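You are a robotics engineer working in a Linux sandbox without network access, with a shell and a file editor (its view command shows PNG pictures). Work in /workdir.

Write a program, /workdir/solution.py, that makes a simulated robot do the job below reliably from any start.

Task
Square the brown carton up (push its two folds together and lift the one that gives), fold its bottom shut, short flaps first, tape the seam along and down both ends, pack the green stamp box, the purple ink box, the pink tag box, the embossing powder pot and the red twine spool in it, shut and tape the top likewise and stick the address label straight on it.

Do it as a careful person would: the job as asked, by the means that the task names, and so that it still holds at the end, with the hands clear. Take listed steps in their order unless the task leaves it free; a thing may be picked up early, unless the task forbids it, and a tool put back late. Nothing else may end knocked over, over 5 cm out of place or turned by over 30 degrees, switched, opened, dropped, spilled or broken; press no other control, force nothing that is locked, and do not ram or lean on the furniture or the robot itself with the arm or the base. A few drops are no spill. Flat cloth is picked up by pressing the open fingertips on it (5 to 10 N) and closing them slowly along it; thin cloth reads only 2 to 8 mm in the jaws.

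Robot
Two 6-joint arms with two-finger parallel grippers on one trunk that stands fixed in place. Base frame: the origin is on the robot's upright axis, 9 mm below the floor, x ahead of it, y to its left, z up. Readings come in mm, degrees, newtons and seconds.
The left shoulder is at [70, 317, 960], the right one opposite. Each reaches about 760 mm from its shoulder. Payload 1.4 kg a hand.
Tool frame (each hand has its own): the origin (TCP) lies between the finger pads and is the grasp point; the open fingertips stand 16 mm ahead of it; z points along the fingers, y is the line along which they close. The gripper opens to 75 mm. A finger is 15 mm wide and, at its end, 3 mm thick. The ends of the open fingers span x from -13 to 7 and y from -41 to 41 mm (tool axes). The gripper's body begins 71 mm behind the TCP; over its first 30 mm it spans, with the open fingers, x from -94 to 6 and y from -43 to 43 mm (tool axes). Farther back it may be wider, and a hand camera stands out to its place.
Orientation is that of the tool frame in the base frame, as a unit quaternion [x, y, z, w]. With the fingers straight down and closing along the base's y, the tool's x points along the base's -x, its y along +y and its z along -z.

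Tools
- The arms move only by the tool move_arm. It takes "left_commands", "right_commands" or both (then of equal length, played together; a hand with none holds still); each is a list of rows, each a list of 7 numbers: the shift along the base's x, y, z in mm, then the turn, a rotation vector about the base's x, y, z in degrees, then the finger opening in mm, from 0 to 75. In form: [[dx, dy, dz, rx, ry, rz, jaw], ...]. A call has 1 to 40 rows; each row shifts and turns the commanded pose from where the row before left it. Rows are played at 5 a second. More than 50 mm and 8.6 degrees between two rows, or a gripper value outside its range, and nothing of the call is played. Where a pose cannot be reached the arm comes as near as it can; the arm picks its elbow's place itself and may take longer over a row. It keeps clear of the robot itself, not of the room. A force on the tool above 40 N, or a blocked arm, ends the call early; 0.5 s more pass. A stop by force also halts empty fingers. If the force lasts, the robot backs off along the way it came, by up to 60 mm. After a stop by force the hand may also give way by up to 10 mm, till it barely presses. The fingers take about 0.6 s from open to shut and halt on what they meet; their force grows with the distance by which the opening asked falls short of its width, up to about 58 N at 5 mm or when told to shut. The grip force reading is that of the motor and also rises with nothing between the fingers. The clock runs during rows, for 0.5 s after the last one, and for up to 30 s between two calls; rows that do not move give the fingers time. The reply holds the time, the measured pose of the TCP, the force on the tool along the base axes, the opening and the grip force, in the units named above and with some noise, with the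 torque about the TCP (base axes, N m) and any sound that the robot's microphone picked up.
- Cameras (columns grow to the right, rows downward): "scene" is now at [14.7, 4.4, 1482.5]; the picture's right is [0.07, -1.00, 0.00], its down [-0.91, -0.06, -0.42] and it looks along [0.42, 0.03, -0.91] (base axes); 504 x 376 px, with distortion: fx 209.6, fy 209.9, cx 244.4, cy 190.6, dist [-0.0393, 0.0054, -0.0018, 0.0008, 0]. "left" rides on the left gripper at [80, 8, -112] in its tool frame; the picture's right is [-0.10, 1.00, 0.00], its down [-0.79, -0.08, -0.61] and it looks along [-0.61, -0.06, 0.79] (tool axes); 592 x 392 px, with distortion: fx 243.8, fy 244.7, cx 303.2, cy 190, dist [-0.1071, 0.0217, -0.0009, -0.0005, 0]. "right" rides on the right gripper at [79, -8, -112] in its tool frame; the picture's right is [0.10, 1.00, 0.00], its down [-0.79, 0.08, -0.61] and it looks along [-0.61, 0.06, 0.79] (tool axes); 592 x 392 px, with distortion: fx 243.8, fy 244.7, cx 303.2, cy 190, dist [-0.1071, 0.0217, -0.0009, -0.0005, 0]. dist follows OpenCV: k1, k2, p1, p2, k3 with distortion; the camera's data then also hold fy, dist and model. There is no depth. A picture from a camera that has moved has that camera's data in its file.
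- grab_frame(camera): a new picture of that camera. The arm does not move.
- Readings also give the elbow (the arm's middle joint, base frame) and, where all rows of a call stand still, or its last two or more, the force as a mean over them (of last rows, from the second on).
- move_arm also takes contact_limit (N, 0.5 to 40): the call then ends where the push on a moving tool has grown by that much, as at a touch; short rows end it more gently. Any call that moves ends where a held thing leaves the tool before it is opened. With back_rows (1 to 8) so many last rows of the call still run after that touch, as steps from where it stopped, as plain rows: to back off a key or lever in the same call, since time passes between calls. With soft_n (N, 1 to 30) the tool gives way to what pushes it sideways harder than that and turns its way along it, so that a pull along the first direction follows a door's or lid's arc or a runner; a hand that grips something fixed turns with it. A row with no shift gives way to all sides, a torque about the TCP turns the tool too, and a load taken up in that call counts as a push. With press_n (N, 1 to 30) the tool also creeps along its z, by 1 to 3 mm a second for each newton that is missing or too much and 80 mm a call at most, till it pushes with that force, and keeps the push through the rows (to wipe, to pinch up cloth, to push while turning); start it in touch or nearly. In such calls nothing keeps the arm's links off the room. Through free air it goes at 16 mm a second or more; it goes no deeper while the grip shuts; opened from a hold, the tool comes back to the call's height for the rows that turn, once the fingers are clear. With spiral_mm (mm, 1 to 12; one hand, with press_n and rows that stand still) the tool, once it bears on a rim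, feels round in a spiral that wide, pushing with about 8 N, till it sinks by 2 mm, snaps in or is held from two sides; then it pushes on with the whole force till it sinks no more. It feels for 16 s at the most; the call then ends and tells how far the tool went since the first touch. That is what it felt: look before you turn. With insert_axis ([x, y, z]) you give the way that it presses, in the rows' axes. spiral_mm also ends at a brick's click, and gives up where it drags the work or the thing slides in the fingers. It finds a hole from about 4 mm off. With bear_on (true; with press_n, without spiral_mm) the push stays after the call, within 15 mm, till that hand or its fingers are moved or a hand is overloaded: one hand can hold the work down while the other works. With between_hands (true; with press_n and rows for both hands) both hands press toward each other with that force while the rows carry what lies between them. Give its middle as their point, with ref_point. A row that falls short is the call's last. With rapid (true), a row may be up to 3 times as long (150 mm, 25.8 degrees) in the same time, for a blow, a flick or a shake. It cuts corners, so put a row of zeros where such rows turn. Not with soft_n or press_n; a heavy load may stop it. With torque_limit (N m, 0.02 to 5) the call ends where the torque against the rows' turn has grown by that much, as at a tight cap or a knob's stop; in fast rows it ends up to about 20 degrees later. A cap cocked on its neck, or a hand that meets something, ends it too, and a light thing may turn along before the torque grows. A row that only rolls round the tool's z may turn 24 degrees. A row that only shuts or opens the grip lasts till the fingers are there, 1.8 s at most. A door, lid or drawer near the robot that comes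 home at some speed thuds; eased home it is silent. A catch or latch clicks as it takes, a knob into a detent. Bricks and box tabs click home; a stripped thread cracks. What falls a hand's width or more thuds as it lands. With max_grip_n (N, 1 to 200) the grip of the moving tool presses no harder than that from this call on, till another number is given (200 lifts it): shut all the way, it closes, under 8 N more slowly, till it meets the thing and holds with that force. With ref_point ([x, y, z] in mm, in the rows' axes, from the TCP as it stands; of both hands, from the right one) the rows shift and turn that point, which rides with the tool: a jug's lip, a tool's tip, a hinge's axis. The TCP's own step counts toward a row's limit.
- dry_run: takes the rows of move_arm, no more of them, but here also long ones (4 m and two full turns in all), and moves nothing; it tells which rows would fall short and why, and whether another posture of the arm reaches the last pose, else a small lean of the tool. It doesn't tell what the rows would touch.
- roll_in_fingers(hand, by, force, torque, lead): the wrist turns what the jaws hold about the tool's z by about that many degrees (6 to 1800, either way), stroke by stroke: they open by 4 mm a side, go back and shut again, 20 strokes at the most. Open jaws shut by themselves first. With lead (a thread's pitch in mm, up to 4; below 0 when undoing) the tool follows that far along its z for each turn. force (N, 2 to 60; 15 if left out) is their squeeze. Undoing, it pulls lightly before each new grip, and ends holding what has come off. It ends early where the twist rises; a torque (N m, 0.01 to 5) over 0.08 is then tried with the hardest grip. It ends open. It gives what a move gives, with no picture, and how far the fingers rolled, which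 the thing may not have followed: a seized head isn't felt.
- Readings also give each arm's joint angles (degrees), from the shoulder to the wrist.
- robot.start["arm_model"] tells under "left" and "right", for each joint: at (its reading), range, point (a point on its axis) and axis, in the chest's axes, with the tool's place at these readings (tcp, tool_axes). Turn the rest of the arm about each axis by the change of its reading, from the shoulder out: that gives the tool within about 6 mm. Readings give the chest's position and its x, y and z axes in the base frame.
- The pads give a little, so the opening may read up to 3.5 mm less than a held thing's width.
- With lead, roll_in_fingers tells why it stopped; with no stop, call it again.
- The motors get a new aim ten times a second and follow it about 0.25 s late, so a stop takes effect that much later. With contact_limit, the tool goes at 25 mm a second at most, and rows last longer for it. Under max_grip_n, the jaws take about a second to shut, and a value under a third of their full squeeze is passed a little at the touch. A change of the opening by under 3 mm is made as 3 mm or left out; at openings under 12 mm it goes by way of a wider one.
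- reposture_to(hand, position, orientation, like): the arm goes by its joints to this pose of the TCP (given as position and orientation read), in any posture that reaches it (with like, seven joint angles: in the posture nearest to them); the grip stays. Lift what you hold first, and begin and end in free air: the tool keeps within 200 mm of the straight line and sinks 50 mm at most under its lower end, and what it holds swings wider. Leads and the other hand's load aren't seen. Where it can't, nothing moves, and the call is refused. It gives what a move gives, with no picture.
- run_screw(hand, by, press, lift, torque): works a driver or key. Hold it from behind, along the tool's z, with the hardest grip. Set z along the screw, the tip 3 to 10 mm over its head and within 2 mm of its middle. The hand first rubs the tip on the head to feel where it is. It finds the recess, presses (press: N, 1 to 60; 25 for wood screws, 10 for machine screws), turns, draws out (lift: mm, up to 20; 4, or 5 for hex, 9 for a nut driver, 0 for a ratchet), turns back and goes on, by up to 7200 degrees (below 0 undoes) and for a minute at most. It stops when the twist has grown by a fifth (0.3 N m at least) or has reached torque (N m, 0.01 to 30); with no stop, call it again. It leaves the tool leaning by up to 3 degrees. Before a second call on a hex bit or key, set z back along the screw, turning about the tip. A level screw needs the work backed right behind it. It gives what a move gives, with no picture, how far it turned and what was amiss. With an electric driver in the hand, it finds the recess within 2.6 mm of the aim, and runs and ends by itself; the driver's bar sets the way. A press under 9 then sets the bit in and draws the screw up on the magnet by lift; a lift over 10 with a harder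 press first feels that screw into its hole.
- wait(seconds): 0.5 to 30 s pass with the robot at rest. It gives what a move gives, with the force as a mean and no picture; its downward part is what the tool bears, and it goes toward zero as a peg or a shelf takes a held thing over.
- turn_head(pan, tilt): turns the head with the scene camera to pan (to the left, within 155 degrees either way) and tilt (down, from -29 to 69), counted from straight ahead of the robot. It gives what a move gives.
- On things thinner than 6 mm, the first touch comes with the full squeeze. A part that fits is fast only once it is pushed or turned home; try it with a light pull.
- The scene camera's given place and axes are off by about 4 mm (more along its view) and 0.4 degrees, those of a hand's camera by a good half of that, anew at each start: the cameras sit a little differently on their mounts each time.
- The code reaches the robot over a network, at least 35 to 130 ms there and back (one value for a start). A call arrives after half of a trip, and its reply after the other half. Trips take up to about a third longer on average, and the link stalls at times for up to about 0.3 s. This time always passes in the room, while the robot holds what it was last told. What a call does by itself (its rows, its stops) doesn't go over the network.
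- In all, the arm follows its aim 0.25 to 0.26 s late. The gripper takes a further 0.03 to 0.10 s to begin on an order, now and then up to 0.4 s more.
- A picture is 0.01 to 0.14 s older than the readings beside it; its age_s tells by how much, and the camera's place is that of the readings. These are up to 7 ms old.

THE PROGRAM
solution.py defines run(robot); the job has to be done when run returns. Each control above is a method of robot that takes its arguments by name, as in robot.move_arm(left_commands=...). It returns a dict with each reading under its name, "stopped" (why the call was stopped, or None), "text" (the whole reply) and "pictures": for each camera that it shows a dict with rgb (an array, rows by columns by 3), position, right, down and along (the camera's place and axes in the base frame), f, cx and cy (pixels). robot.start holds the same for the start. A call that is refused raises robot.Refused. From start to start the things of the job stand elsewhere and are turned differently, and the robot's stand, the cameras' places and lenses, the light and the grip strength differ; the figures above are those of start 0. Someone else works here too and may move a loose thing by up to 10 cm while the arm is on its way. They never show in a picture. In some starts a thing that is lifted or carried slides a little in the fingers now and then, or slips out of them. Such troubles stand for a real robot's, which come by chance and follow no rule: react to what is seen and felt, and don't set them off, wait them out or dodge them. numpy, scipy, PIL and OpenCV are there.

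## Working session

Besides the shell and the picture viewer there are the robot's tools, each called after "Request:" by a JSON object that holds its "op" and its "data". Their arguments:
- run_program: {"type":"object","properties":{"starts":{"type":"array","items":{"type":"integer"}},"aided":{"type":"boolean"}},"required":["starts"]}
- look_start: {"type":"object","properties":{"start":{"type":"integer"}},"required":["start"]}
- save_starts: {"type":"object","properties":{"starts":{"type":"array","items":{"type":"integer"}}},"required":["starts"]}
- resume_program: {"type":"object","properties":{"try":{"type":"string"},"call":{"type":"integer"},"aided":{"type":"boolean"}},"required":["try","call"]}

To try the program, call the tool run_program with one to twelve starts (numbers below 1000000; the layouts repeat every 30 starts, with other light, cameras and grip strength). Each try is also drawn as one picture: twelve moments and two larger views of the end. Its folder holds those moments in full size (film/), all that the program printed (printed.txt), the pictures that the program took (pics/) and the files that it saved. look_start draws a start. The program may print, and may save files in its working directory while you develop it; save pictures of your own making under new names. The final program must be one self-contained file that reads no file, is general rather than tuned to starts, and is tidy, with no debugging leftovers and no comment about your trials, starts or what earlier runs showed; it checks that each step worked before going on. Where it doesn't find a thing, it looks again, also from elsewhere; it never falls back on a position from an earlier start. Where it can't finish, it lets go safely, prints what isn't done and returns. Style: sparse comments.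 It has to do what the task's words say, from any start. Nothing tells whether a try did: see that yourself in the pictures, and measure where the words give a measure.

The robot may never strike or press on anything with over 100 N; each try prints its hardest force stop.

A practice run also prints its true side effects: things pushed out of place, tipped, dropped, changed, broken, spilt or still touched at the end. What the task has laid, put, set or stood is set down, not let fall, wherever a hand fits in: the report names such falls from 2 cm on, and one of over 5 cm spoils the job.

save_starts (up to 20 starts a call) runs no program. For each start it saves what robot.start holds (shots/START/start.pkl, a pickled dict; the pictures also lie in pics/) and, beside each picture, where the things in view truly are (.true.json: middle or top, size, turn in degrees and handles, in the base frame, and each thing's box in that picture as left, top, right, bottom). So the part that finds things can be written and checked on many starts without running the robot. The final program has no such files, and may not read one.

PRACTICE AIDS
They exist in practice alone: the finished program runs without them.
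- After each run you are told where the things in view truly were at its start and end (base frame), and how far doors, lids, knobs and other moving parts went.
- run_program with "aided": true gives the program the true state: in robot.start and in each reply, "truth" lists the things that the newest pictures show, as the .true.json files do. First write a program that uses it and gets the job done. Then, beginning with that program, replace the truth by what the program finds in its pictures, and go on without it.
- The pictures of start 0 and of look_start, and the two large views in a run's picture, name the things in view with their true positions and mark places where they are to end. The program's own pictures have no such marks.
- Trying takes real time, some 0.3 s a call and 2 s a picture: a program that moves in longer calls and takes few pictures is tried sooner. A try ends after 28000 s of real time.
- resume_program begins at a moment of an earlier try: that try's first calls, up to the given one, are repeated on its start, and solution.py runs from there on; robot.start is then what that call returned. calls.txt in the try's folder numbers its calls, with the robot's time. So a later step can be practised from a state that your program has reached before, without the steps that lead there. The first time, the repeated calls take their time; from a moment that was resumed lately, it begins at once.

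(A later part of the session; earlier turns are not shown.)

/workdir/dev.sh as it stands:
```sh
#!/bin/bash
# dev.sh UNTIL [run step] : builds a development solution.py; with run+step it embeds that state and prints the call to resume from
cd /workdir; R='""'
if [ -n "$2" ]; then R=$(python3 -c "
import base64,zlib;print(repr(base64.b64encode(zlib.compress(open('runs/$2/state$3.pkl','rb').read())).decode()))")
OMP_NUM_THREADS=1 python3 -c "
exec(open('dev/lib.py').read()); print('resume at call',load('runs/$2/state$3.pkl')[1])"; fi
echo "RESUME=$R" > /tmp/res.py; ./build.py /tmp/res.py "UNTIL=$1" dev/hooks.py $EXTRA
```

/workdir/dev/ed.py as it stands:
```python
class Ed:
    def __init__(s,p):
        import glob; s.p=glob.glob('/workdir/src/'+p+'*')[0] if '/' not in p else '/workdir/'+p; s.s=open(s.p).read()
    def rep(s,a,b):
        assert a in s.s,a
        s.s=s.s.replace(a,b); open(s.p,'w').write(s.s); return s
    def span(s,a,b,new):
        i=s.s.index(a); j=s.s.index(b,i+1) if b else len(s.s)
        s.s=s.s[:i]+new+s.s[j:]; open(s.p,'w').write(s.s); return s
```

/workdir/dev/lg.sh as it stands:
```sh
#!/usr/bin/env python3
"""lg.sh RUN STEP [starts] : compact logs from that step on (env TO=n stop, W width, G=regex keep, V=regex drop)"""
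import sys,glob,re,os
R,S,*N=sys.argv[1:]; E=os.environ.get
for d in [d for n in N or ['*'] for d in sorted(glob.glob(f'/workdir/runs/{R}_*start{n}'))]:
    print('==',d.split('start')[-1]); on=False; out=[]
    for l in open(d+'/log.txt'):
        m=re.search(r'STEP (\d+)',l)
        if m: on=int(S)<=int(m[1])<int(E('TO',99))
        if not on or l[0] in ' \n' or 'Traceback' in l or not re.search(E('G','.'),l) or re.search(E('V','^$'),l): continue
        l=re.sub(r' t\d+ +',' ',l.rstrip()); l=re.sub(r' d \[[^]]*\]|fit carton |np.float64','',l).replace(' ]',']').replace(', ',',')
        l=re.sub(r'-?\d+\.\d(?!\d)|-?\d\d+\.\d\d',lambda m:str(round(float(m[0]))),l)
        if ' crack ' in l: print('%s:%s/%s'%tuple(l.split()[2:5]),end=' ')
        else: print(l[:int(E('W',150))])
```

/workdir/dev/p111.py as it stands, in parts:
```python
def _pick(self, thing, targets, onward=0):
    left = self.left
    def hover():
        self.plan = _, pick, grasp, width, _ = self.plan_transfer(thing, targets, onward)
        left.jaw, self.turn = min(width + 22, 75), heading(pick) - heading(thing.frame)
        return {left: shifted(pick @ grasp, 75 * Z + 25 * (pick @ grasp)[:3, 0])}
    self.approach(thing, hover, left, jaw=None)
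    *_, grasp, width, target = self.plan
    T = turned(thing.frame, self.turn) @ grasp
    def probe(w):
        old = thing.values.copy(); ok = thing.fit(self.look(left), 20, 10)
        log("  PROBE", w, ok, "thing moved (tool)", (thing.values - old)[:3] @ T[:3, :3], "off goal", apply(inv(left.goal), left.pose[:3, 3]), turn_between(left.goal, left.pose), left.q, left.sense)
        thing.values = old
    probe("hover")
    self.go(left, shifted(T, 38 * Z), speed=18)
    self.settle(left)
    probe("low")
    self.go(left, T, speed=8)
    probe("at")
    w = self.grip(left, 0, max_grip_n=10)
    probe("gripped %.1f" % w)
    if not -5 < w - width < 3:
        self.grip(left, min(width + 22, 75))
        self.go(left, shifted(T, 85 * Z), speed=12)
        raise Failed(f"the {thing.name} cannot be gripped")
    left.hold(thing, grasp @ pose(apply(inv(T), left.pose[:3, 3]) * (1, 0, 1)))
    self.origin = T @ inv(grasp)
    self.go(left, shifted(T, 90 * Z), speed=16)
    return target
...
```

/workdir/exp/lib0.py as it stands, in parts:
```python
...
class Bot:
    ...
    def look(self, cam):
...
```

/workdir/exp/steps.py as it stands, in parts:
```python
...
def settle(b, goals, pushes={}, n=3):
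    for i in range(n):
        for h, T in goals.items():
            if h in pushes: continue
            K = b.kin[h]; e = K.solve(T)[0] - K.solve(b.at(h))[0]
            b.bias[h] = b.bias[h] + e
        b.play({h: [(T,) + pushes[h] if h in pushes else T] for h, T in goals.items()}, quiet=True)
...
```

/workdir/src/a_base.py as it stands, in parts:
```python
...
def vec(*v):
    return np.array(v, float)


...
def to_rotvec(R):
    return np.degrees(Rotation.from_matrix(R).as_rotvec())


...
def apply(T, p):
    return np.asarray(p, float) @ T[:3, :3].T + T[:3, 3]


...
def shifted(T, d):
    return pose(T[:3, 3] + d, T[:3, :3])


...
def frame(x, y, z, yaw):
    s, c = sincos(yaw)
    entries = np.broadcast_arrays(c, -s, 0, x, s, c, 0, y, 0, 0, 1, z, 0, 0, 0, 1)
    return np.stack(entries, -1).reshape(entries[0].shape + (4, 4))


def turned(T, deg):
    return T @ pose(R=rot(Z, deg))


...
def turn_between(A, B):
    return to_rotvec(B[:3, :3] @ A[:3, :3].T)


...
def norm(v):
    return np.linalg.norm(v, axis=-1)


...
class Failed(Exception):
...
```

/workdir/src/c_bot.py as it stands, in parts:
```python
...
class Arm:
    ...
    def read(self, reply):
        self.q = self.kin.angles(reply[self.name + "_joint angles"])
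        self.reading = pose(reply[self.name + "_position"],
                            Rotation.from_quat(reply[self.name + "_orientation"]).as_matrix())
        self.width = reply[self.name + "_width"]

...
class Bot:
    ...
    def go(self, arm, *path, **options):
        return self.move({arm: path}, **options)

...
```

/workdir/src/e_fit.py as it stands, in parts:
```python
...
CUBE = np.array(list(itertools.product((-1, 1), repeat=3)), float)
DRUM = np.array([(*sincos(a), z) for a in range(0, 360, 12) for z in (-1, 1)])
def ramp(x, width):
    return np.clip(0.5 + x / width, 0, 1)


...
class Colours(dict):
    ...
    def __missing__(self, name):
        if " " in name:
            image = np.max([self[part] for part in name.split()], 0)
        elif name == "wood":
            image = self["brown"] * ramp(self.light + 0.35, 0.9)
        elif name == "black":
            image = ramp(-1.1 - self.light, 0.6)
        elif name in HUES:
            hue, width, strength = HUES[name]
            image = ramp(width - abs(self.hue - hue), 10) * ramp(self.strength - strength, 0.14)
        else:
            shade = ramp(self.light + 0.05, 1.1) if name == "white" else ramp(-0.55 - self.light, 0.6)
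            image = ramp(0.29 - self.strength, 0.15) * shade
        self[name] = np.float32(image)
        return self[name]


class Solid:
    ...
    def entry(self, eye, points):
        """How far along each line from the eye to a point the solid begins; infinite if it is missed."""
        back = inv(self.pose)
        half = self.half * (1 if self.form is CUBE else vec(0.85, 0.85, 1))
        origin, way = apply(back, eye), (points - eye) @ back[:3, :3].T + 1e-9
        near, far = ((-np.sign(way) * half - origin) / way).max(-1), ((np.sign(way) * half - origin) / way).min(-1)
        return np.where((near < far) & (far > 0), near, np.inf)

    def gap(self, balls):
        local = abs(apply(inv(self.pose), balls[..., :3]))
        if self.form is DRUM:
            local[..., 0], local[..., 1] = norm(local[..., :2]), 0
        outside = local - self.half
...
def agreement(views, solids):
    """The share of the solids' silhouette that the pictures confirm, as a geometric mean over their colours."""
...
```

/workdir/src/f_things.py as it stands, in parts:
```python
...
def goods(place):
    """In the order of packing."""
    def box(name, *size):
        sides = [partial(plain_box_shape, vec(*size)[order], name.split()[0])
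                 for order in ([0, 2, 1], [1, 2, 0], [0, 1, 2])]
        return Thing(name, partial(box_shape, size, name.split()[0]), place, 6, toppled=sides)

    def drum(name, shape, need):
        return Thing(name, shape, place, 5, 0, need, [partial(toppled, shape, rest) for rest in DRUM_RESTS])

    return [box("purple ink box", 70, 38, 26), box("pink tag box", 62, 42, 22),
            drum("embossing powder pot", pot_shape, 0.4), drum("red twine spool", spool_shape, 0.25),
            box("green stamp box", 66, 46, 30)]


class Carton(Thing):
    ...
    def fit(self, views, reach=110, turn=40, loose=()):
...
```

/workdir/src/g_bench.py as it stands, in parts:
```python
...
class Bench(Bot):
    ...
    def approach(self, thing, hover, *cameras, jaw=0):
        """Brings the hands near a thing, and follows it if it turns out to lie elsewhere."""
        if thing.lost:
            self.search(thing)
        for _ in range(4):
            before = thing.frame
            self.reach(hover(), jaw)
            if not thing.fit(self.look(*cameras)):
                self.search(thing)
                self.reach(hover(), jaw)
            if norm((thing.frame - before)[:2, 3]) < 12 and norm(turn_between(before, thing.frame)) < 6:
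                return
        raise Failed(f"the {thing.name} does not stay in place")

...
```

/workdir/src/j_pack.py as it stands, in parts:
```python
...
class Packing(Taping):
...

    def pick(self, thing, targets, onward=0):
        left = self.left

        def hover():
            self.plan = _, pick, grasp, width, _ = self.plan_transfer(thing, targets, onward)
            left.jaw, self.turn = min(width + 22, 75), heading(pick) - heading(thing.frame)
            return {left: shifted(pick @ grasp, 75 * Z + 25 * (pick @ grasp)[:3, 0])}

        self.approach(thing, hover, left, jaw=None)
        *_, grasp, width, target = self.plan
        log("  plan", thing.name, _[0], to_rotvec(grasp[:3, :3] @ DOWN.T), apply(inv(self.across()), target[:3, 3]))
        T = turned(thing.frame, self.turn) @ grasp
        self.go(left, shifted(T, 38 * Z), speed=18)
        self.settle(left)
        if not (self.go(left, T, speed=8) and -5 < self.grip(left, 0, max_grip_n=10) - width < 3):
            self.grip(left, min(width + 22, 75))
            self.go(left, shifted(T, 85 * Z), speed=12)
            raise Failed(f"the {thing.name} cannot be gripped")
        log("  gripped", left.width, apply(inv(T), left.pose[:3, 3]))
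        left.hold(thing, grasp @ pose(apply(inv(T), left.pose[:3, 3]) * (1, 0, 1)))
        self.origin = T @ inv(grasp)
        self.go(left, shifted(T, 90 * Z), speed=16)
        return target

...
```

```bash
cd /workdir && mkdir -p old/src109 && cp src/*.py old/src109/ && python3 - <<'E'
exec(open('/workdir/dev/ed.py').read())
e=Ed('e_')
e.rep('''        half = self.half * (1 if self.form is CUBE else vec(0.85, 0.85, 1))
        origin, way = apply(back, eye), (points - eye) @ back[:3, :3].T + 1e-9
        near, far = ((-np.sign(way) * half - origin) / way).max(-1), ((np.sign(way) * half - origin) / way).min(-1)
''','''        origin, way = apply(back, eye), (points - eye) @ back[:3, :3].T + 1e-9
        middle, span = -origin / way, self.half / abs(way)
        if self.form is DRUM:
            pace = norm(way[..., :2])[..., None]
            middle[..., :2] = nearest = -way[..., :2] @ origin[:2, None] / pace ** 2
            span[..., :2] = np.sqrt(np.maximum(nearest ** 2 + (self.half[0] ** 2 - norm(origin[:2]) ** 2) / pace ** 2, 0))
        near, far = (middle - span).max(-1), (middle + span).min(-1)
''')
Ed('e_').rep('''self["brown"] * ramp(self.light + 0.35, 0.9)''','''self["brown"] * np.maximum(ramp(self.light + 0.35, 0.9), 0.3)''')
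Ed('f_').rep('spool_shape, 0.25)','spool_shape, 0.23)')
E
grep -n "DRUM)" src/*.py | grep -v "^src/f_" | cut -c1-170; cat > dev/e110e.py <<'E'
import os; os.environ['OMP_NUM_THREADS']='1'; os.environ['OPENBLAS_NUM_THREADS']='1'
exec(open('/workdir/dev/lib.py').read())
import multiprocessing as mp
cv2.setNumThreads(1)
def one(f):
    th,before,vs,a,kw=load(f); old,s=th.values.copy(),th.score; th.values=before
    ok=th.fit(vs,*a,**kw)
    return f,th.lie,s>th.need,ok,s,th.score,norm((th.values-old)[:3]),abs(th.values-old)[3]
def two(f):
    solids,vs=load(f); new=agreement(vs,solids); e=Solid.entry; Solid.entry=O['Solid'].entry
    for s in solids: s.form=O['CUBE'] if s.form is CUBE or len(s.form)==8 else O['DRUM']
    old=agreement(vs,solids); Solid.entry=e; return old,new,len(solids)
O={}
for _f in sorted(glob.glob('/workdir/old/src109/*.py')): exec(open(_f).read(),O)
_load=load
def load(f):
    r=_load(f)
    if isinstance(r[0],list):
        for s in r[0]: s.form=CUBE if len(s.form)==8 else DRUM
    return r
P=mp.Pool(2)
for k in 'tape','embossing','red':
    R=P.map(one,sorted(glob.glob(f'/workdir/runs/1[01][06]_*/f???_{k}.pkl')))
    A=np.array([r[1:] for r in R],float); g=(A[:,1]>0)&(A[:,2]>0)
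    print(k,len(R),'score change',np.percentile((A[:,4]-A[:,3])[g],(0,50,100)).round(2).tolist(),'moved',np.percentile(A[g,5],(50,90,100)),'yaw',A[g,6].max().round(1))
    for r in R:
        if r[2]!=r[3] or r[6]>2.5: print('  ',r[0][14:],np.round(r[1:],2).tolist())
G=np.array(P.map(two,sorted(glob.glob('/workdir/runs/106_*/g???.pkl')))); G=G[G[:,2]==6]; print('gauge',len(G),np.percentile(G[:,0],(0,50,100)).round(2).tolist(),np.percentile(G[:,1]-G[:,0],(0,50,100)).round(3).tolist())
E
time python3 dev/e110e.py
```

```text
tape 125 score change [-0.03, -0.0, 0.04] moved [0.3 0.8 1.3] yaw 0.6
embossing 81 score change [-0.08, -0.01, 0.04] moved [0.2 0.7 4.6] yaw 0.0
   106_start259/f449_embossing.pkl [0.0, 1.0, 1.0, 0.5, 0.5, 4.64, 0.0]
red 88 score change [-0.07, 0.03, 0.08] moved [0.3 0.8 2. ] yaw 0.0
   106_start226/f382_red.pkl [0.0, 1.0, 0.0, 0.26, 0.22, 3.58, 0.0]
   110_start280/f421_red.pkl [0.0, 0.0, 1.0, 0.06, 0.28, 16.22, 0.0]
   110_start280/f429_red.pkl [0.0, 0.0, 1.0, 0.04, 0.27, 68.05, 0.0]
   110_start280/f437_red.pkl [0.0, 0.0, 1.0, 0.08, 0.31, 13.03, 0.0]
   110_start280/f442_red.pkl [2.0, 1.0, 0.0, 0.26, 0.22, 0.51, 0.16]
gauge 201 [0.46, 0.6, 0.73] [-0.055, 0.004, 0.033]
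real	1m10.804s
user	2m11.247s
sys	0m2.789s
```

```bash
cd /workdir && python3 - <<'E'
exec(open('/workdir/dev/ed.py').read())
Ed('j_').rep('''    def pick(self, thing, targets, onward=0):
''','''    def close_in(self, thing, grasp):
        """Brings the open fingers right over the thing, with a close look; gives the pose in which to grip it."""
        left = self.left
        for _ in range(3):
            before = thing.frame
            self.go(left, shifted(before @ grasp, 38 * Z), speed=18)
            self.settle(left)
            thing.fit(self.look(left))
            if displaced(before, thing.frame, 15, 10):
                self.go(left, shifted(before @ grasp, 85 * Z), speed=12)
                raise Failed(f"the {thing.name} does not stay in place")
            if not displaced(before, thing.frame, 3, 4):
                break
        return before @ grasp

    def pick(self, thing, targets, onward=0):
''')
Ed('j_').rep('''        T = turned(thing.frame, self.turn) @ grasp
        self.go(left, shifted(T, 38 * Z), speed=18)
        self.settle(left)
''','''        T = self.close_in(thing, frame(0, 0, 0, self.turn) @ grasp)
''')
Ed('g_').rep('''            if norm((thing.frame - before)[:2, 3]) < 12 and norm(turn_between(before, thing.frame)) < 6:
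''','''            if not displaced(before, thing.frame, 12, 6):
''')
Ed('e_').rep('''            span[..., :2] = np.sqrt(np.maximum(nearest ** 2 + (self.half[0] ** 2 - norm(origin[:2]) ** 2) / pace ** 2, 0))
''','''            aside = norm(origin[:2] + nearest * way[..., :2])[..., None]
            span[..., :2] = np.sqrt(np.maximum(self.half[0] ** 2 - aside ** 2, 0)) / pace
''')
E
grep -n -A3 -E "^def (turned|turn_between|frame)\b" src/a_base.py
```

```text
83:def frame(x, y, z, yaw):
84-    s, c = sincos(yaw)
85-    entries = np.broadcast_arrays(c, -s, 0, x, s, c, 0, y, 0, 0, 1, z, 0, 0, 0, 1)
86-    return np.stack(entries, -1).reshape(entries[0].shape + (4, 4))
--
89:def turned(T, deg):
90-    return T @ pose(R=rot(Z, deg))
91-
92-
--
105:def turn_between(A, B):
106-    return to_rotvec(B[:3, :3] @ A[:3, :3].T)
107-
108-
```

```bash
cd /workdir && python3 - <<'E'
exec(open('/workdir/dev/ed.py').read())
Ed('a_').rep('''    return to_rotvec(B[:3, :3] @ A[:3, :3].T)

''','''    return to_rotvec(B[:3, :3] @ A[:3, :3].T)


def displaced(A, B, mm, deg):
    return norm((B - A)[:2, 3]) > mm or norm(turn_between(A, B)) > deg

''')
E
python3 dev/e110d.py; ./dev.sh 9; sed -n '/def steps/,$p' src/z_job.py | tail -32
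```

```text
near 40 found [0.98, 0.98, 1.0, 1.0, 1.0, 1.0, 1.0, 1.0, 1.0, 1.0] wrong 0 score [0.23, 0.3, 0.37, 0.6] false [0.05, 0.1, 0.13]
far 5 found [1.0, 1.0, 1.0, 1.0, 1.0, 1.0, 1.0, 1.0, 1.0, 1.0] wrong 0 score [0.31, 0.32, 0.33, 0.34] false [0.03, 0.05, 0.06]

    def let_go(self):
        """Puts back what the hands hold and takes them away."""
        def put_label():
            T = self.feeder.frame @ self.laying(*LAYING[-1])
            self.reach({right: shifted(T, 100 * Z)})
            self.go(right, T, speed=6)
            right.release()
            self.go(right, T, shifted(T, -50 * self.feeder.frame[:3, 0]), jaw=15, speed=6)

        left, right = self.arms
        actions = [lambda: self.both(lambda arm: [arm.pose, shifted(arm.pose, 50 * Z)], speed=10)]
        actions += [partial(self.put, self.origin)] if left.thing else []
        actions += [self.put_gun if right.thing is self.gun else put_label] if right.thing else []
        for action in actions + [self.park]:
            try:
                action()
            except Failed as trouble:
                print(f"While letting go: {trouble}.")


def run(robot):
    job = Job(robot)
    steps = job.steps()
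    for i, (_, step) in enumerate(steps):
        try:
            step()
        except Exception as trouble:
            job.let_go()
            print(f"Stopped because {trouble}. Not done: {'; '.join(words for words, _ in steps[i:])}.")
            return
    print("The carton is packed, taped and labelled.")
```

Request:
{"op": "run_program", "data": {"starts": [280,284,285,286,287,288,289], "aided": true}}

```text
start 280: the program ran to its end; ended at 1196 s after 648 calls; force stops 0; side effects: none; picture: runs/112_start280/film.png
truly, at the start (base frame, mm): brown carton middle [480.0, 193.0, 744.0], turned -84.0 degrees; green stamp box middle [481.0, 388.0, 763.0], turned 139.0 degrees; brown carton inside top [435.0, 189.0, 821.0], turned -84.0 degrees; purple ink box middle [538.0, 455.0, 761.0], turned 139.0 degrees; pink tag box middle [597.0, 523.0, 759.0], turned 139.0 degrees; embossing powder pot middle [446.0, 474.0, 767.0], turned 139.0 degrees; red twine spool middle [508.0, 545.0, 768.0], turned 139.0 degrees; address label middle [510.0, -332.0, 817.0], turned -94.0 degrees; brown carton back bottom flap middle [406.0, 36.0, 753.0], turned to 0.0 degrees (shut 90.0, open 0.0); brown carton front bottom flap middle [391.0, 185.0, 744.0], turned to 0.0 degrees (shut 90.0, open 0.0); brown carton left bottom flap middle [392.0, 215.0, 750.0], turned to 0.0 degrees (shut 90.0, open 0.0); brown carton back wall middle [494.0, 44.0, 753.0], turned to 178.0 degrees (shut 90.0, open 0.0); brown carton left wall middle [477.0, 223.0, 750.0], turned to 2.0 degrees (shut 90.0, open 0.0); red tape gun middle [470.0, -142.0, 771.0], turned -10.0 degrees; brown carton back top flap middle [583.0, 53.0, 753.0], turned to 0.0 degrees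 (shut 90.0, open 0.0); order goods board middle [514.0, 481.0, 747.0], turned 139.0 degrees
truly, at the end (base frame, mm): brown carton middle [489.0, -2.0, 795.0], turned -146.0 degrees; address label middle [461.0, 34.0, 847.0], turned -57.0 degrees
truly, parts that move: brown carton back bottom flap turns from 90 (shut) to 0 (open) degrees: 0 at the start, -1.5 to 90.5 on the way, 89.9 at the end; brown carton front bottom flap turns from 90 (shut) to 0 (open) degrees: 0 at the start, -1.4 to 90.3 on the way, 90 at the end; brown carton left bottom flap turns from 90 (shut) to 0 (open) degrees: 0 at the start, 0 to 98.1 on the way, 89.7 at the end; brown carton back wall turns from 90 (shut) to 0 (open) degrees: 178 at the start, 45 to 178 on the way, 90.2 at the end; brown carton left wall turns from 90 (shut) to 0 (open) degrees: 2 at the start, 2 to 107.4 on the way, 89.8 at the end; brown carton back top flap turns from 90 (shut) to 0 (open) degrees: 0 at the start, -1.1 to 90.8 on the way, 90.1 at the end; brown carton left top flap turns from 90 (shut) to 0 (open) degrees: 0 at the start, -98.9 to 97.2 on the way, 89.8 at the end; brown carton front top flap turns from 90 (shut) to 0 (open) degrees: 0 at the start, -1.2 to 90.3 on the way, 90.1 at the end
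reached 10 648 1195.1

start 284: the program ran to its end; ended at 1140 s after 600 calls; force stops 0; side effects: none; picture: runs/112_start284/film.png
truly, at the start (base frame, mm): brown carton middle [430.0, 125.0, 750.0], turned -66.0 degrees; green stamp box middle [523.0, 412.0, 769.0], turned -81.0 degrees; brown carton inside top [389.0, 107.0, 827.0], turned -66.0 degrees; purple ink box middle [436.0, 398.0, 767.0], turned -81.0 degrees; pink tag box middle [347.0, 384.0, 765.0], turned -81.0 degrees; embossing powder pot middle [494.0, 324.0, 773.0], turned -81.0 degrees; red twine spool middle [400.0, 309.0, 774.0], turned -81.0 degrees; address label middle [448.0, -401.0, 823.0], turned -80.0 degrees; brown carton front bottom flap middle [349.0, 90.0, 750.0], turned to 0.0 degrees (shut 90.0, open 0.0); brown carton back bottom flap middle [409.0, -48.0, 759.0], turned to 0.0 degrees (shut 90.0, open 0.0); brown carton left bottom flap middle [340.0, 119.0, 756.0], turned to 0.0 degrees (shut 90.0, open 0.0); order goods board middle [438.0, 362.0, 753.0], turned -81.0 degrees; brown carton left wall middle [418.0, 153.0, 756.0], turned to 2.0 degrees (shut 90.0, open 0.0); brown carton back wall middle [490.0, -12.0, 759.0], turned to 178.0 degrees (shut 90.0, open 0.0); brown carton left top flap middle [496.0, 187.0, 756.0], turned to 0.0 degrees (shut 90.0, open 0.0); red tape gun middle [446.0, -212.0, 777.0], turned 9.0 degrees
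truly, at the end (base frame, mm): brown carton middle [506.0, -42.0, 801.0], turned -146.0 degrees; address label middle [483.0, -4.0, 854.0], turned -56.0 degrees; brown carton back top flap middle [441.0, 54.0, 852.0], turned to 89.2 degrees (shut 90.0, open 0.0); brown carton right top flap middle [406.0, -16.0, 848.0], turned to 89.7 degrees (shut 90.0, open 0.0)
truly, parts that move: brown carton front bottom flap turns from 90 (shut) to 0 (open) degrees: 0 at the start, -1.5 to 90.3 on the way, 90 at the end; brown carton back bottom flap turns from 90 (shut) to 0 (open) degrees: 0 at the start, -1.5 to 90.5 on the way, 89.9 at the end; brown carton left bottom flap turns from 90 (shut) to 0 (open) degrees: 0 at the start, 0 to 98 on the way, 89.7 at the end; brown carton left wall turns from 90 (shut) to 0 (open) degrees: 2 at the start, 2 to 111.7 on the way, 89.7 at the end; brown carton back wall turns from 90 (shut) to 0 (open) degrees: 178 at the start, 45 to 178 on the way, 90.3 at the end; brown carton left top flap turns from 90 (shut) to 0 (open) degrees: 0 at the start, -92.4 to 92 on the way, 89.7 at the end; brown carton front top flap turns from 90 (shut) to 0 (open) degrees: 0 at the start, 0 to 90.1 on the way, 89.9 at the end; brown carton right bottom flap turns from 90 (shut) to 0 (open) degrees: -0 at the start, -0 to 97.7 on the way, 89.7 at the end
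reached 10 600 1138.9

start 285: the program ran to its end; ended at 1128 s after 590 calls; force stops 0; side effects: none; picture: runs/112_start285/film.png
truly, at the start (base frame, mm): brown carton middle [489.0, 58.0, 738.0], turned -95.0 degrees; green stamp box middle [513.0, 416.0, 757.0], turned -1.0 degrees; brown carton inside top [444.0, 62.0, 814.0], turned -95.0 degrees; purple ink box middle [512.0, 328.0, 755.0], turned -1.0 degrees; pink tag box middle [511.0, 238.0, 753.0], turned -1.0 degrees; embossing powder pot middle [595.0, 373.0, 761.0], turned -1.0 degrees; red twine spool middle [593.0, 278.0, 762.0], turned -1.0 degrees; address label middle [493.0, -458.0, 811.0], turned -85.0 degrees; brown carton back bottom flap middle [386.0, -83.0, 747.0], turned to 0.0 degrees (shut 90.0, open 0.0); brown carton front bottom flap middle [400.0, 66.0, 738.0], turned to 0.0 degrees (shut 90.0, open 0.0); brown carton back wall middle [475.0, -91.0, 747.0], turned to 178.0 degrees (shut 90.0, open 0.0); brown carton left bottom flap middle [407.0, 96.0, 744.0], turned to 0.0 degrees (shut 90.0, open 0.0); brown carton left wall middle [492.0, 88.0, 744.0], turned to 2.0 degrees (shut 90.0, open 0.0); brown carton back top flap middle [563.0, -100.0, 747.0], turned to 0.0 degrees (shut 90.0, open 0.0); red tape gun middle [500.0, -259.0, 765.0], turned -10.0 degrees; brown carton front top flap middle [577.0, 49.0, 738.0], turned to 0.0 degrees (shut 90.0, open 0.0)
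truly, at the end (base frame, mm): brown carton middle [512.0, -67.0, 789.0], turned -149.0 degrees; address label middle [488.0, -29.0, 841.0], turned -58.0 degrees
truly, parts that move: brown carton back bottom flap turns from 90 (shut) to 0 (open) degrees: 0 at the start, -1.5 to 90.5 on the way, 89.9 at the end; brown carton front bottom flap turns from 90 (shut) to 0 (open) degrees: 0 at the start, -1.2 to 90.3 on the way, 89.9 at the end; brown carton back wall turns from 90 (shut) to 0 (open) degrees: 178 at the start, 45 to 178 on the way, 90.3 at the end; brown carton left bottom flap turns from 90 (shut) to 0 (open) degrees: 0 at the start, 0 to 99.8 on the way, 89.7 at the end; brown carton left wall turns from 90 (shut) to 0 (open) degrees: 2 at the start, 2 to 108.8 on the way, 89.7 at the end; brown carton back top flap turns from 90 (shut) to 0 (open) degrees: 0 at the start, -1.2 to 90.8 on the way, 89.7 at the end; brown carton front top flap turns from 90 (shut) to 0 (open) degrees: 0 at the start, -0.6 to 90.3 on the way, 90.1 at the end; brown carton left top flap turns from 90 (shut) to 0 (open) degrees: 0 at the start, -91.4 to 97.2 on the way, 89.8 at the end
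reached 10 590 1127.6

start 286: the program ran to its end; ended at 1168 s after 622 calls; force stops 0; side effects: none; picture: runs/112_start286/film.png
truly, at the start (base frame, mm): brown carton middle [480.0, -71.0, 739.0], turned -105.0 degrees; green stamp box middle [617.0, 190.0, 758.0], turned -114.0 degrees; brown carton inside top [437.0, -59.0, 816.0], turned -105.0 degrees; purple ink box middle [536.0, 226.0, 756.0], turned -114.0 degrees; pink tag box middle [454.0, 262.0, 754.0], turned -114.0 degrees; embossing powder pot middle [545.0, 132.0, 762.0], turned -114.0 degrees; red twine spool middle [458.0, 170.0, 763.0], turned -114.0 degrees; address label middle [364.0, -576.0, 813.0], turned -117.0 degrees; brown carton back bottom flap middle [357.0, -193.0, 748.0], turned to 0.0 degrees (shut 90.0, open 0.0); brown carton right bottom flap middle [353.0, -223.0, 742.0], turned to -0.0 degrees (shut 90.0, open 0.0); brown carton front bottom flap middle [394.0, -48.0, 739.0], turned to 0.0 degrees (shut 90.0, open 0.0); brown carton left bottom flap middle [406.0, -20.0, 746.0], turned to 0.0 degrees (shut 90.0, open 0.0); brown carton back wall middle [442.0, -216.0, 748.0], turned to 178.0 degrees (shut 90.0, open 0.0); brown carton left wall middle [488.0, -42.0, 746.0], turned to 2.0 degrees (shut 90.0, open 0.0); brown carton back top flap middle [528.0, -238.0, 748.0], turned to 0.0 degrees (shut 90.0, open 0.0); brown carton front top flap middle [566.0, -93.0, 739.0], turned to 0.0 degrees (shut 90.0, open 0.0)
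truly, at the end (base frame, mm): brown carton middle [533.0, -123.0, 790.0], turned -152.0 degrees; address label middle [513.0, -82.0, 843.0], turned -62.0 degrees
truly, parts that move: brown carton back bottom flap turns from 90 (shut) to 0 (open) degrees: 0 at the start, -2.4 to 90.6 on the way, 89.9 at the end; brown carton right bottom flap turns from 90 (shut) to 0 (open) degrees: -0 at the start, -0 to 102.7 on the way, 89.7 at the end; brown carton front bottom flap turns from 90 (shut) to 0 (open) degrees: 0 at the start, -2.8 to 90.3 on the way, 89.9 at the end; brown carton left bottom flap turns from 90 (shut) to 0 (open) degrees: 0 at the start, 0 to 102.8 on the way, 89.7 at the end; brown carton back wall turns from 90 (shut) to 0 (open) degrees: 178 at the start, 45 to 178 on the way, 90.3 at the end; brown carton left wall turns from 90 (shut) to 0 (open) degrees: 2 at the start, 2 to 111.9 on the way, 89.7 at the end; brown carton back top flap turns from 90 (shut) to 0 (open) degrees: 0 at the start, -0.8 to 90.7 on the way, 89.6 at the end; brown carton front top flap turns from 90 (shut) to 0 (open) degrees: 0 at the start, -0.5 to 90.1 on the way, 89.8 at the end
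reached 10 622 1167.0

start 287: the program ran to its end; ended at 1150 s after 594 calls; force stops 0; side effects: none; picture: runs/112_start287/film.png
truly, at the start (base frame, mm): brown carton middle [348.0, 182.0, 732.0], turned -102.0 degrees; green stamp box middle [250.0, 568.0, 752.0], turned 8.0 degrees; brown carton inside top [305.0, 191.0, 809.0], turned -102.0 degrees; purple ink box middle [263.0, 481.0, 750.0], turned 8.0 degrees; pink tag box middle [276.0, 392.0, 748.0], turned 8.0 degrees; embossing powder pot middle [337.0, 538.0, 756.0], turned 8.0 degrees; red twine spool middle [351.0, 444.0, 757.0], turned 8.0 degrees; address label middle [467.0, -315.0, 806.0], turned -102.0 degrees; brown carton back bottom flap middle [231.0, 53.0, 741.0], turned to 0.0 degrees (shut 90.0, open 0.0); brown carton back wall middle [318.0, 35.0, 741.0], turned to 178.0 degrees (shut 90.0, open 0.0); brown carton back top flap middle [405.0, 17.0, 741.0], turned to 0.0 degrees (shut 90.0, open 0.0); order goods board middle [299.0, 482.0, 736.0], turned 8.0 degrees; brown carton front bottom flap middle [261.0, 200.0, 732.0], turned to 0.0 degrees (shut 90.0, open 0.0); brown carton left bottom flap middle [271.0, 228.0, 739.0], turned to 0.0 degrees (shut 90.0, open 0.0); brown carton left wall middle [354.0, 211.0, 739.0], turned to 2.0 degrees (shut 90.0, open 0.0); brown carton front top flap middle [435.0, 164.0, 732.0], turned to 0.0 degrees (shut 90.0, open 0.0)
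truly, at the end (base frame, mm): brown carton middle [593.0, -29.0, 783.0], turned -145.0 degrees; address label middle [566.0, 9.0, 837.0], turned -55.0 degrees
truly, parts that move: brown carton back bottom flap turns from 90 (shut) to 0 (open) degrees: 0 at the start, -1.5 to 90.3 on the way, 89.9 at the end; brown carton back wall turns from 90 (shut) to 0 (open) degrees: 178 at the start, 45 to 178 on the way, 90.3 at the end; brown carton back top flap turns from 90 (shut) to 0 (open) degrees: 0 at the start, -0.8 to 90.3 on the way, 89.1 at the end; brown carton front bottom flap turns from 90 (shut) to 0 (open) degrees: 0 at the start, -1.6 to 90.3 on the way, 89.9 at the end; brown carton left bottom flap turns from 90 (shut) to 0 (open) degrees: 0 at the start, 0 to 93.6 on the way, 89.7 at the end; brown carton left wall turns from 90 (shut) to 0 (open) degrees: 2 at the start, 2 to 135 on the way, 89.7 at the end; brown carton front top flap turns from 90 (shut) to 0 (open) degrees: 0 at the start, -0.1 to 90.3 on the way, 90 at the end; brown carton left top flap turns from 90 (shut) to 0 (open) degrees: 0 at the start, -96.5 to 90.2 on the way, 89.7 at the end
reached 10 594 1149.2

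start 288: the program ran to its end; ended at 1168 s after 621 calls; force stops 0; side effects: none; picture: runs/112_start288/film.png
truly, at the start (base frame, mm): brown carton middle [370.0, -49.0, 737.0], turned -95.0 degrees; green stamp box middle [428.0, 138.0, 756.0], turned 142.0 degrees; brown carton inside top [326.0, -45.0, 814.0], turned -95.0 degrees; purple ink box middle [482.0, 207.0, 754.0], turned 142.0 degrees; pink tag box middle [537.0, 279.0, 752.0], turned 142.0 degrees; embossing powder pot middle [389.0, 221.0, 760.0], turned 142.0 degrees; red twine spool middle [447.0, 296.0, 761.0], turned 142.0 degrees; brown carton front bottom flap middle [282.0, -42.0, 737.0], turned to 0.0 degrees (shut 90.0, open 0.0); brown carton left bottom flap middle [288.0, -12.0, 744.0], turned to 0.0 degrees (shut 90.0, open 0.0); brown carton left wall middle [372.0, -19.0, 744.0], turned to 2.0 degrees (shut 90.0, open 0.0); brown carton back bottom flap middle [270.0, -191.0, 746.0], turned to 0.0 degrees (shut 90.0, open 0.0); brown carton back wall middle [358.0, -198.0, 746.0], turned to 178.0 degrees (shut 90.0, open 0.0); brown carton left top flap middle [457.0, -25.0, 744.0], turned to 0.0 degrees (shut 90.0, open 0.0); brown carton front top flap middle [459.0, -56.0, 737.0], turned to 0.0 degrees (shut 90.0, open 0.0); brown carton back top flap middle [447.0, -205.0, 746.0], turned to 0.0 degrees (shut 90.0, open 0.0); red tape gun middle [314.0, -400.0, 764.0], turned -11.0 degrees
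truly, at the end (base frame, mm): brown carton middle [529.0, -127.0, 788.0], turned -149.0 degrees; address label middle [500.0, -89.0, 841.0], turned -59.0 degrees
truly, parts that move: brown carton front bottom flap turns from 90 (shut) to 0 (open) degrees: 0 at the start, -1.2 to 90.3 on the way, 89.9 at the end; brown carton left bottom flap turns from 90 (shut) to 0 (open) degrees: 0 at the start, 0 to 101.4 on the way, 89.7 at the end; brown carton left wall turns from 90 (shut) to 0 (open) degrees: 2 at the start, 2 to 135 on the way, 89.7 at the end; brown carton back bottom flap turns from 90 (shut) to 0 (open) degrees: 0 at the start, -1.8 to 90.5 on the way, 89.9 at the end; brown carton back wall turns from 90 (shut) to 0 (open) degrees: 178 at the start, 45 to 178 on the way, 90.3 at the end; brown carton left top flap turns from 90 (shut) to 0 (open) degrees: 0 at the start, -92.2 to 95.6 on the way, 89.8 at the end; brown carton front top flap turns from 90 (shut) to 0 (open) degrees: 0 at the start, -0.4 to 90.3 on the way, 90.1 at the end; brown carton back top flap turns from 90 (shut) to 0 (open) degrees: 0 at the start, -1 to 90.6 on the way, 89.4 at the end
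reached 10 621 1166.9

start 289: the program ran to its end; ended at 1205 s after 635 calls; force stops 0; side effects: none; picture: runs/112_start289/film.png
truly, at the start (base frame, mm): brown carton middle [368.0, 172.0, 747.0], turned -106.0 degrees; green stamp box middle [423.0, 560.0, 766.0], turned -3.0 degrees; brown carton inside top [325.0, 184.0, 824.0], turned -106.0 degrees; purple ink box middle [418.0, 472.0, 764.0], turned -3.0 degrees; pink tag box middle [414.0, 382.0, 762.0], turned -3.0 degrees; embossing powder pot middle [502.0, 514.0, 770.0], turned -3.0 degrees; red twine spool middle [498.0, 419.0, 771.0], turned -3.0 degrees; address label middle [396.0, -319.0, 820.0], turned -107.0 degrees; brown carton back bottom flap middle [242.0, 52.0, 756.0], turned to 0.0 degrees (shut 90.0, open 0.0); brown carton right bottom flap middle [238.0, 22.0, 750.0], turned to -0.0 degrees (shut 90.0, open 0.0); brown carton back wall middle [328.0, 28.0, 756.0], turned to 178.0 degrees (shut 90.0, open 0.0); brown carton back top flap middle [413.0, 4.0, 756.0], turned to 0.0 degrees (shut 90.0, open 0.0); brown carton front bottom flap middle [283.0, 196.0, 747.0], turned to 0.0 degrees (shut 90.0, open 0.0); brown carton left bottom flap middle [295.0, 224.0, 753.0], turned to 0.0 degrees (shut 90.0, open 0.0); brown carton left wall middle [376.0, 201.0, 753.0], turned to 2.0 degrees (shut 90.0, open 0.0); brown carton front top flap middle [454.0, 148.0, 747.0], turned to 0.0 degrees (shut 90.0, open 0.0)
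truly, at the end (base frame, mm): brown carton middle [491.0, 16.0, 798.0], turned -144.0 degrees; address label middle [467.0, 52.0, 851.0], turned -54.0 degrees; brown carton back top flap middle [423.0, 110.0, 849.0], turned to 89.7 degrees (shut 90.0, open 0.0); brown carton right top flap middle [390.0, 38.0, 845.0], turned to 89.7 degrees (shut 90.0, open 0.0)
truly, parts that move: brown carton back bottom flap turns from 90 (shut) to 0 (open) degrees: 0 at the start, -1.5 to 90.5 on the way, 89.9 at the end; brown carton right bottom flap turns from 90 (shut) to 0 (open) degrees: -0 at the start, -0 to 96.4 on the way, 89.7 at the end; brown carton back wall turns from 90 (shut) to 0 (open) degrees: 178 at the start, 45 to 178 on the way, 90.3 at the end; brown carton back top flap turns from 90 (shut) to 0 (open) degrees: 0 at the start, -1.1 to 90.7 on the way, 89.7 at the end; brown carton front bottom flap turns from 90 (shut) to 0 (open) degrees: 0 at the start, -1.5 to 90.3 on the way, 89.9 at the end; brown carton left bottom flap turns from 90 (shut) to 0 (open) degrees: 0 at the start, 0 to 95.8 on the way, 89.7 at the end; brown carton left wall turns from 90 (shut) to 0 (open) degrees: 2 at the start, 2 to 109 on the way, 89.7 at the end; brown carton front top flap turns from 90 (shut) to 0 (open) degrees: 0 at the start, 0 to 90.3 on the way, 90 at the end
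reached 10 635 1204.5
```

```bash
cd /workdir; ls -d runs/11[2-9]* | tr '\n' ' '; echo; for d in runs/112_*; do echo "== $d"; grep -hE "TROUBLE|!!|FORCE| NO " $d/log.txt | cut -c1-130; grep -h "gripped" $d/log.txt | awk '{printf "%s ",$4}'; echo; done; V='miss|ok 0.[0-9]* .* (FB|BB|LT)=' G='red|gripped' TO=7 W=120 dev/lg.sh 112 6 280 | tail -9; ./final.py; md5sum solution.py; awk 'length>120' solution.py | wc -l; diff old/final_109.py solution.py
```

```text
runs/112_start280 runs/112_start284 runs/112_start285 runs/112_start286 runs/112_start287 runs/112_start288 runs/112_start289 
== runs/112_start280
186 t320   !! {'heard': 'rip, rip'}
188 t328   !! {'heard': 'rip, rip, rip, rip'}
195 t345   !! {'heard': 'rip, rip'}
196 t350   !! {'heard': 'snap'}
249 t447   !! {'heard': 'rip, rip'}
250 t448   !! {'heard': 'rip'}
257 t463   !! {'heard': 'rip, rip'}
258 t468   !! {'heard': 'snap'}
439 t799   fit red twine spool NO 0.10 [465.8 91.9 745 -119 ] d [0 0 0 0] [([453.0, 101.0, 769.0], -120.0)]
530 t971   !! {'heard': 'rip, rip'}
532 t979   !! {'heard': 'rip, rip, rip, rip'}
539 t995   !! {'heard': 'rip, rip, rip, snap, rip'}
540 t1001   !! {'heard': 'snap'}
595 t1101   !! {'heard': 'rip, rip'}
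596 t1102   !! {'heard': 'rip'}
603 t1116   !! {'heard': 'rip, rip, rip, snap, rip'}
604 t1122   !! {'heard': 'snap'}
37.00 37.20 61.30 41.40 39.80 37.80 45.10 
== runs/112_start284
178 t319   !! {'heard': 'rip, rip'}
180 t328   !! {'heard': 'rip, rip, rip, rip'}
187 t344   !! {'heard': 'rip, rip'}
188 t350   !! {'heard': 'snap'}
241 t446   !! {'heard': 'rip, rip'}
242 t448   !! {'heard': 'rip'}
249 t464   !! {'heard': 'rip, rip'}
250 t470   !! {'heard': 'snap'}
393 t744   fit red twine spool NO 0.15 [385.5 -46.9 757.2 55.2] d [0 0 0 0] [([389.0, -46.0, 775.0], 54.0)]
484 t919   !! {'heard': 'rip'}
486 t927   !! {'heard': 'rip, rip, rip, rip'}
493 t943   !! {'heard': 'rip, rip, rip, snap, rip'}
494 t948   !! {'heard': 'snap'}
547 t1041   !! {'heard': 'rip, rip'}
548 t1043   !! {'heard': 'rip'}
555 t1058   !! {'heard': 'rip, rip, snap, rip'}
556 t1064   !! {'heard': 'snap'}
37.30 41.30 40.00 38.10 45.10 
== runs/112_start285
161 t286   !! {'heard': 'rip, rip'}
163 t294   !! {'heard': 'rip, rip, rip, rip'}
170 t311   !! {'heard': 'rip, rip'}
171 t317   !! {'heard': 'snap'}
224 t416   !! {'heard': 'rip, rip'}
225 t417   !! {'heard': 'rip'}
232 t432   !! {'heard': 'rip, rip'}
233 t438   !! {'heard': 'snap'}
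329 t630   TROUBLE the pink tag box does not stay in place
383 t733   fit red twine spool NO 0.15 [385.4 -103.1 739.6 58.6] d [0 0 0 0] [([387.0, -105.0, 763.0], -47.0)]
474 t908   !! {'heard': 'rip'}
476 t917   !! {'heard': 'rip, rip, rip, rip'}
478 t924   !! {'heard': 'snap'}
483 t933   !! {'heard': 'rip, rip, rip, snap, rip'}
484 t938   !! {'heard': 'snap'}
537 t1030   !! {'heard': 'rip, rip'}
538 t1031   !! {'heard': 'rip'}
545 t1046   !! {'heard': 'rip, rip, rip'}
546 t1051   !! {'heard': 'snap, rip, snap'}
37.10 41.30 40.60 37.80 45.40 
== runs/112_start286
161 t285   !! {'heard': 'rip'}
163 t293   !! {'heard': 'rip, rip, rip, rip'}
170 t310   !! {'heard': 'rip, rip'}
171 t316   !! {'heard': 'snap'}
224 t415   !! {'heard': 'rip, rip'}
225 t417   !! {'heard': 'rip'}
232 t432   !! {'heard': 'rip, rip, rip'}
233 t438   !! {'heard': 'snap'}
329 t638   TROUBLE the pink tag box does not stay in place
383 t734   fit red twine spool NO 0.11 [461.6 -15.5 742.6 -129.3] d [0 0 0 0] [([461.0, -11.0, 765.0], 51.0)]
489 t935   !! {'heard': 'rip'}
490 t938   !! {'heard': 'rip'}
491 t944   !! {'heard': 'rip, rip, rip, rip'}
493 t951   !! {'heard': 'snap'}
498 t960   !! {'heard': 'rip, snap'}
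499 t961   !! {'heard': 'rip'}
500 t962   !! {'right hand out of reach, approached as far as the arm can': "row 2 (row 2: the arm would meet the robot's body; sh
503 t964   !! {'right hand out of reach, approached as far as the arm can': "row 1 (row 1: the arm would meet the robot's body; sh
505 t966   !! {'right hand out of reach, approached as far as the arm can': "row 4 (row 4: the arm would meet the robot's body; sh
506 t967   !! {'right hand out of reach, approached as far as the arm can': "row 3 (row 3: the arm would meet the robot's body; sh
507 t968   !! {'right hand out of reach, approached as far as the arm can': "row 1 (row 1: the arm would meet the robot's body; sh
510 t970   !! {'right hand out of reach, approached as far as the arm can': "row 1 (row 1: the arm would meet the robot's body; sh
511 t970   !! {'right hand out of reach, approached as far as the arm can': 'row 1 (row 1: joint 5 at its end (1 is at the shoulde
512 t971   !! {'right hand out of reach, approached as far as the arm can': 'row 1 (row 1: joint 5 at its end (1 is at the shoulde
513 t972   !! {'right hand out of reach, approached as far as the arm can': 'row 1 (row 1: joint 5 at its end (1 is at the shoulde
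514 t973   !! {'right hand out of reach, approached as far as the arm can': 'row 1 (row 1: joint 5 at its end (1 is at the shoulde
515 t974   !! {'right hand out of reach, approached as far as the arm can': 'row 1 (row 1: joint 5 at its end (1 is at the shoulde
516 t975   !! {'right hand out of reach, approached as far as the arm can': 'row 1 (row 1: joint 5 at its end (1 is at the shoulde
517 t978   !! {'heard': 'rip'}
518 t982   !! {'heard': 'snap'}
569 t1066   !! {'heard': 'rip, rip'}
570 t1068   !! {'heard': 'rip'}
577 t1083   !! {'heard': 'rip, rip, rip'}
578 t1089   !! {'heard': 'snap'}
37.10 41.30 39.80 38.20 65.10 45.20 
== runs/112_start287
172 t308   !! {'heard': 'rip'}
173 t310   !! {'heard': 'rip'}
174 t316   !! {'heard': 'rip, rip, rip, rip'}
181 t332   !! {'heard': 'rip, rip'}
182 t338   !! {'heard': 'snap'}
235 t440   !! {'heard': 'rip, rip'}
236 t442   !! {'heard': 'rip'}
243 t456   !! {'heard': 'rip, rip'}
244 t462   !! {'heard': 'snap'}
387 t746   fit red twine spool NO 0.14 [481.9 -42.3 737.4 65 ] d [0 0 0 0] [([480.0, -35.0, 758.0], 64.0)]
478 t924   !! {'heard': 'rip'}
479 t928   !! {'heard': 'rip'}
480 t933   !! {'heard': 'rip, rip, rip, rip'}
487 t948   !! {'heard': 'rip, rip, rip, snap, rip'}
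488 t954   !! {'heard': 'snap'}
541 t1052   !! {'heard': 'rip, rip'}
542 t1054   !! {'heard': 'rip'}
549 t1068   !! {'heard': 'rip, rip, rip'}
550 t1074   !! {'heard': 'snap, rip, snap'}
37.20 41.30 40.30 38.50 45.50 
== runs/112_start288
180 t310   !! {'heard': 'rip, rip'}
182 t318   !! {'heard': 'rip, rip, rip, rip'}
189 t334   !! {'heard': 'rip, rip'}
190 t340   !! {'heard': 'snap'}
243 t439   !! {'heard': 'rip, rip'}
244 t441   !! {'heard': 'rip'}
251 t458   !! {'heard': 'rip, rip'}
252 t464   !! {'heard': 'snap'}
399 t745   fit red twine spool NO 0.16 [365.5 -132 741.2 47.3] d [0 0 0 0] [([370.0, -130.0, 763.0], -134.0)]
505 t944   !! {'heard': 'rip, rip'}
506 t947   !! {'heard': 'rip'}
507 t952   !! {'heard': 'rip, rip, rip, rip'}
509 t959   !! {'heard': 'snap'}
514 t968   !! {'heard': 'rip, rip, rip, snap, rip'}
515 t974   !! {'heard': 'snap, rip, snap, rip, snap, rip, snap, rip'}
568 t1066   !! {'heard': 'rip, rip'}
569 t1067   !! {'heard': 'rip'}
571 t1075   !! {'heard': 'snap'}
576 t1084   !! {'heard': 'rip, rip, rip, snap, rip'}
577 t1089   !! {'heard': 'snap'}
37.20 41.60 40.00 38.00 45.20 45.50 
== runs/112_start289
171 t299   !! {'heard': 'rip'}
172 t302   !! {'heard': 'rip'}
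173 t307   !! {'heard': 'rip, rip, rip, rip'}
180 t324   !! {'heard': 'rip, rip'}
181 t330   !! {'heard': 'snap'}
234 t429   !! {'heard': 'rip, rip'}
235 t430   !! {'heard': 'rip'}
242 t445   !! {'heard': 'rip, rip'}
243 t451   !! {'heard': 'snap'}
390 t738   fit red twine spool NO 0.12 [393.9 8.7 750 54.5] d [0 0 0 0] [([390.0, 12.0, 773.0], -23.0)]
500 t939   fit tape gun NO 0.30 [339.7 -162.8 769.2 2 ] d [0 0 0 0] 
500 t939   fit tape gun NO 0.27 [339.7 -162.8 769.2 2 ] d [0 0 0 0] 
519 t986   !! {'heard': 'rip, rip'}
521 t995   !! {'heard': 'rip, rip, rip, rip'}
528 t1010   !! {'heard': 'rip, rip, rip, snap, rip'}
529 t1016   !! {'heard': 'snap'}
582 t1108   !! {'heard': 'rip, rip'}
583 t1110   !! {'heard': 'rip'}
590 t1124   !! {'heard': 'rip, rip, rip, snap, rip'}
591 t1129   !! {'heard': 'snap'}
37.30 41.20 39.80 38.00 45.10 
389 gripped 41 [-2 -1 2]
407 gripped 40 [-1 1 2]
419 fit red twine spool ok 0.31 [509 545 745 -42] [([508,545,768],139)]
419 plan red twine spool 0.06 [0 10 0] [-3 72 7]
423 fit red twine spool ok 0.26 [516 541 744 -42] [([508,545,768],139)]
427 fit red twine spool ok 0.30 [516 542 744 -42] [([508,545,768],139)]
429 gripped 38 [0 2 6]
439 fit red twine spool NO 0.10 [466 92 745 -119] [([453,101,769],-120)]
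447 gripped 45 [0 -1 5]
unused run
unused __missing__
2350 lines; longest 120
e526efab00622b92e52c4d3fa6f5cf5c  solution.py
0
108a109,112
> def displaced(A, B, mm, deg):
>     return norm((B - A)[:2, 3]) > mm or norm(turn_between(A, B)) > deg
> 
> 
714c718
<             image = self["brown"] * ramp(self.light + 0.35, 0.9)
---
>             image = self["brown"] * np.maximum(ramp(self.light + 0.35, 0.9), 0.3)
735d738
<         half = self.half * (1 if self.form is CUBE else vec(0.85, 0.85, 1))
737c740,746
<         near, far = ((-np.sign(way) * half - origin) / way).max(-1), ((np.sign(way) * half - origin) / way).min(-1)
---
>         middle, span = -origin / way, self.half / abs(way)
>         if self.form is DRUM:
>             pace = norm(way[..., :2])[..., None]
>             middle[..., :2] = nearest = -way[..., :2] @ origin[:2, None] / pace ** 2
>             aside = norm(origin[:2] + nearest * way[..., :2])[..., None]
>             span[..., :2] = np.sqrt(np.maximum(self.half[0] ** 2 - aside ** 2, 0)) / pace
>         near, far = (middle - span).max(-1), (middle + span).min(-1)
1007c1016
<             drum("embossing powder pot", pot_shape, 0.4), drum("red twine spool", spool_shape, 0.25),
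---
>             drum("embossing powder pot", pot_shape, 0.4), drum("red twine spool", spool_shape, 0.23),
1174c1183
<             if norm((thing.frame - before)[:2, 3]) < 12 and norm(turn_between(before, thing.frame)) < 6:
---
>             if not displaced(before, thing.frame, 12, 6):
2096a2106,2120
>     def close_in(self, thing, grasp):
>         """Brings the open fingers right over the thing, with a close look; gives the pose in which to grip it."""
>         left = self.left
>         for _ in range(3):
>             before = thing.frame
>             self.go(left, shifted(before @ grasp, 38 * Z), speed=18)
>             self.settle(left)
>             thing.fit(self.look(left))
>             if displaced(before, thing.frame, 15, 10):
>                 self.go(left, shifted(before @ grasp, 85 * Z), speed=12)
>                 raise Failed(f"the {thing.name} does not stay in place")
>             if not displaced(before, thing.frame, 3, 4):
>                 break
>         return before @ grasp
> 
2107,2109c2131
<         T = turned(thing.frame, self.turn) @ grasp
<         self.go(left, shifted(T, 38 * Z), speed=18)
<         self.settle(left)
---
>         T = self.close_in(thing, frame(0, 0, 0, self.turn) @ grasp)
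```

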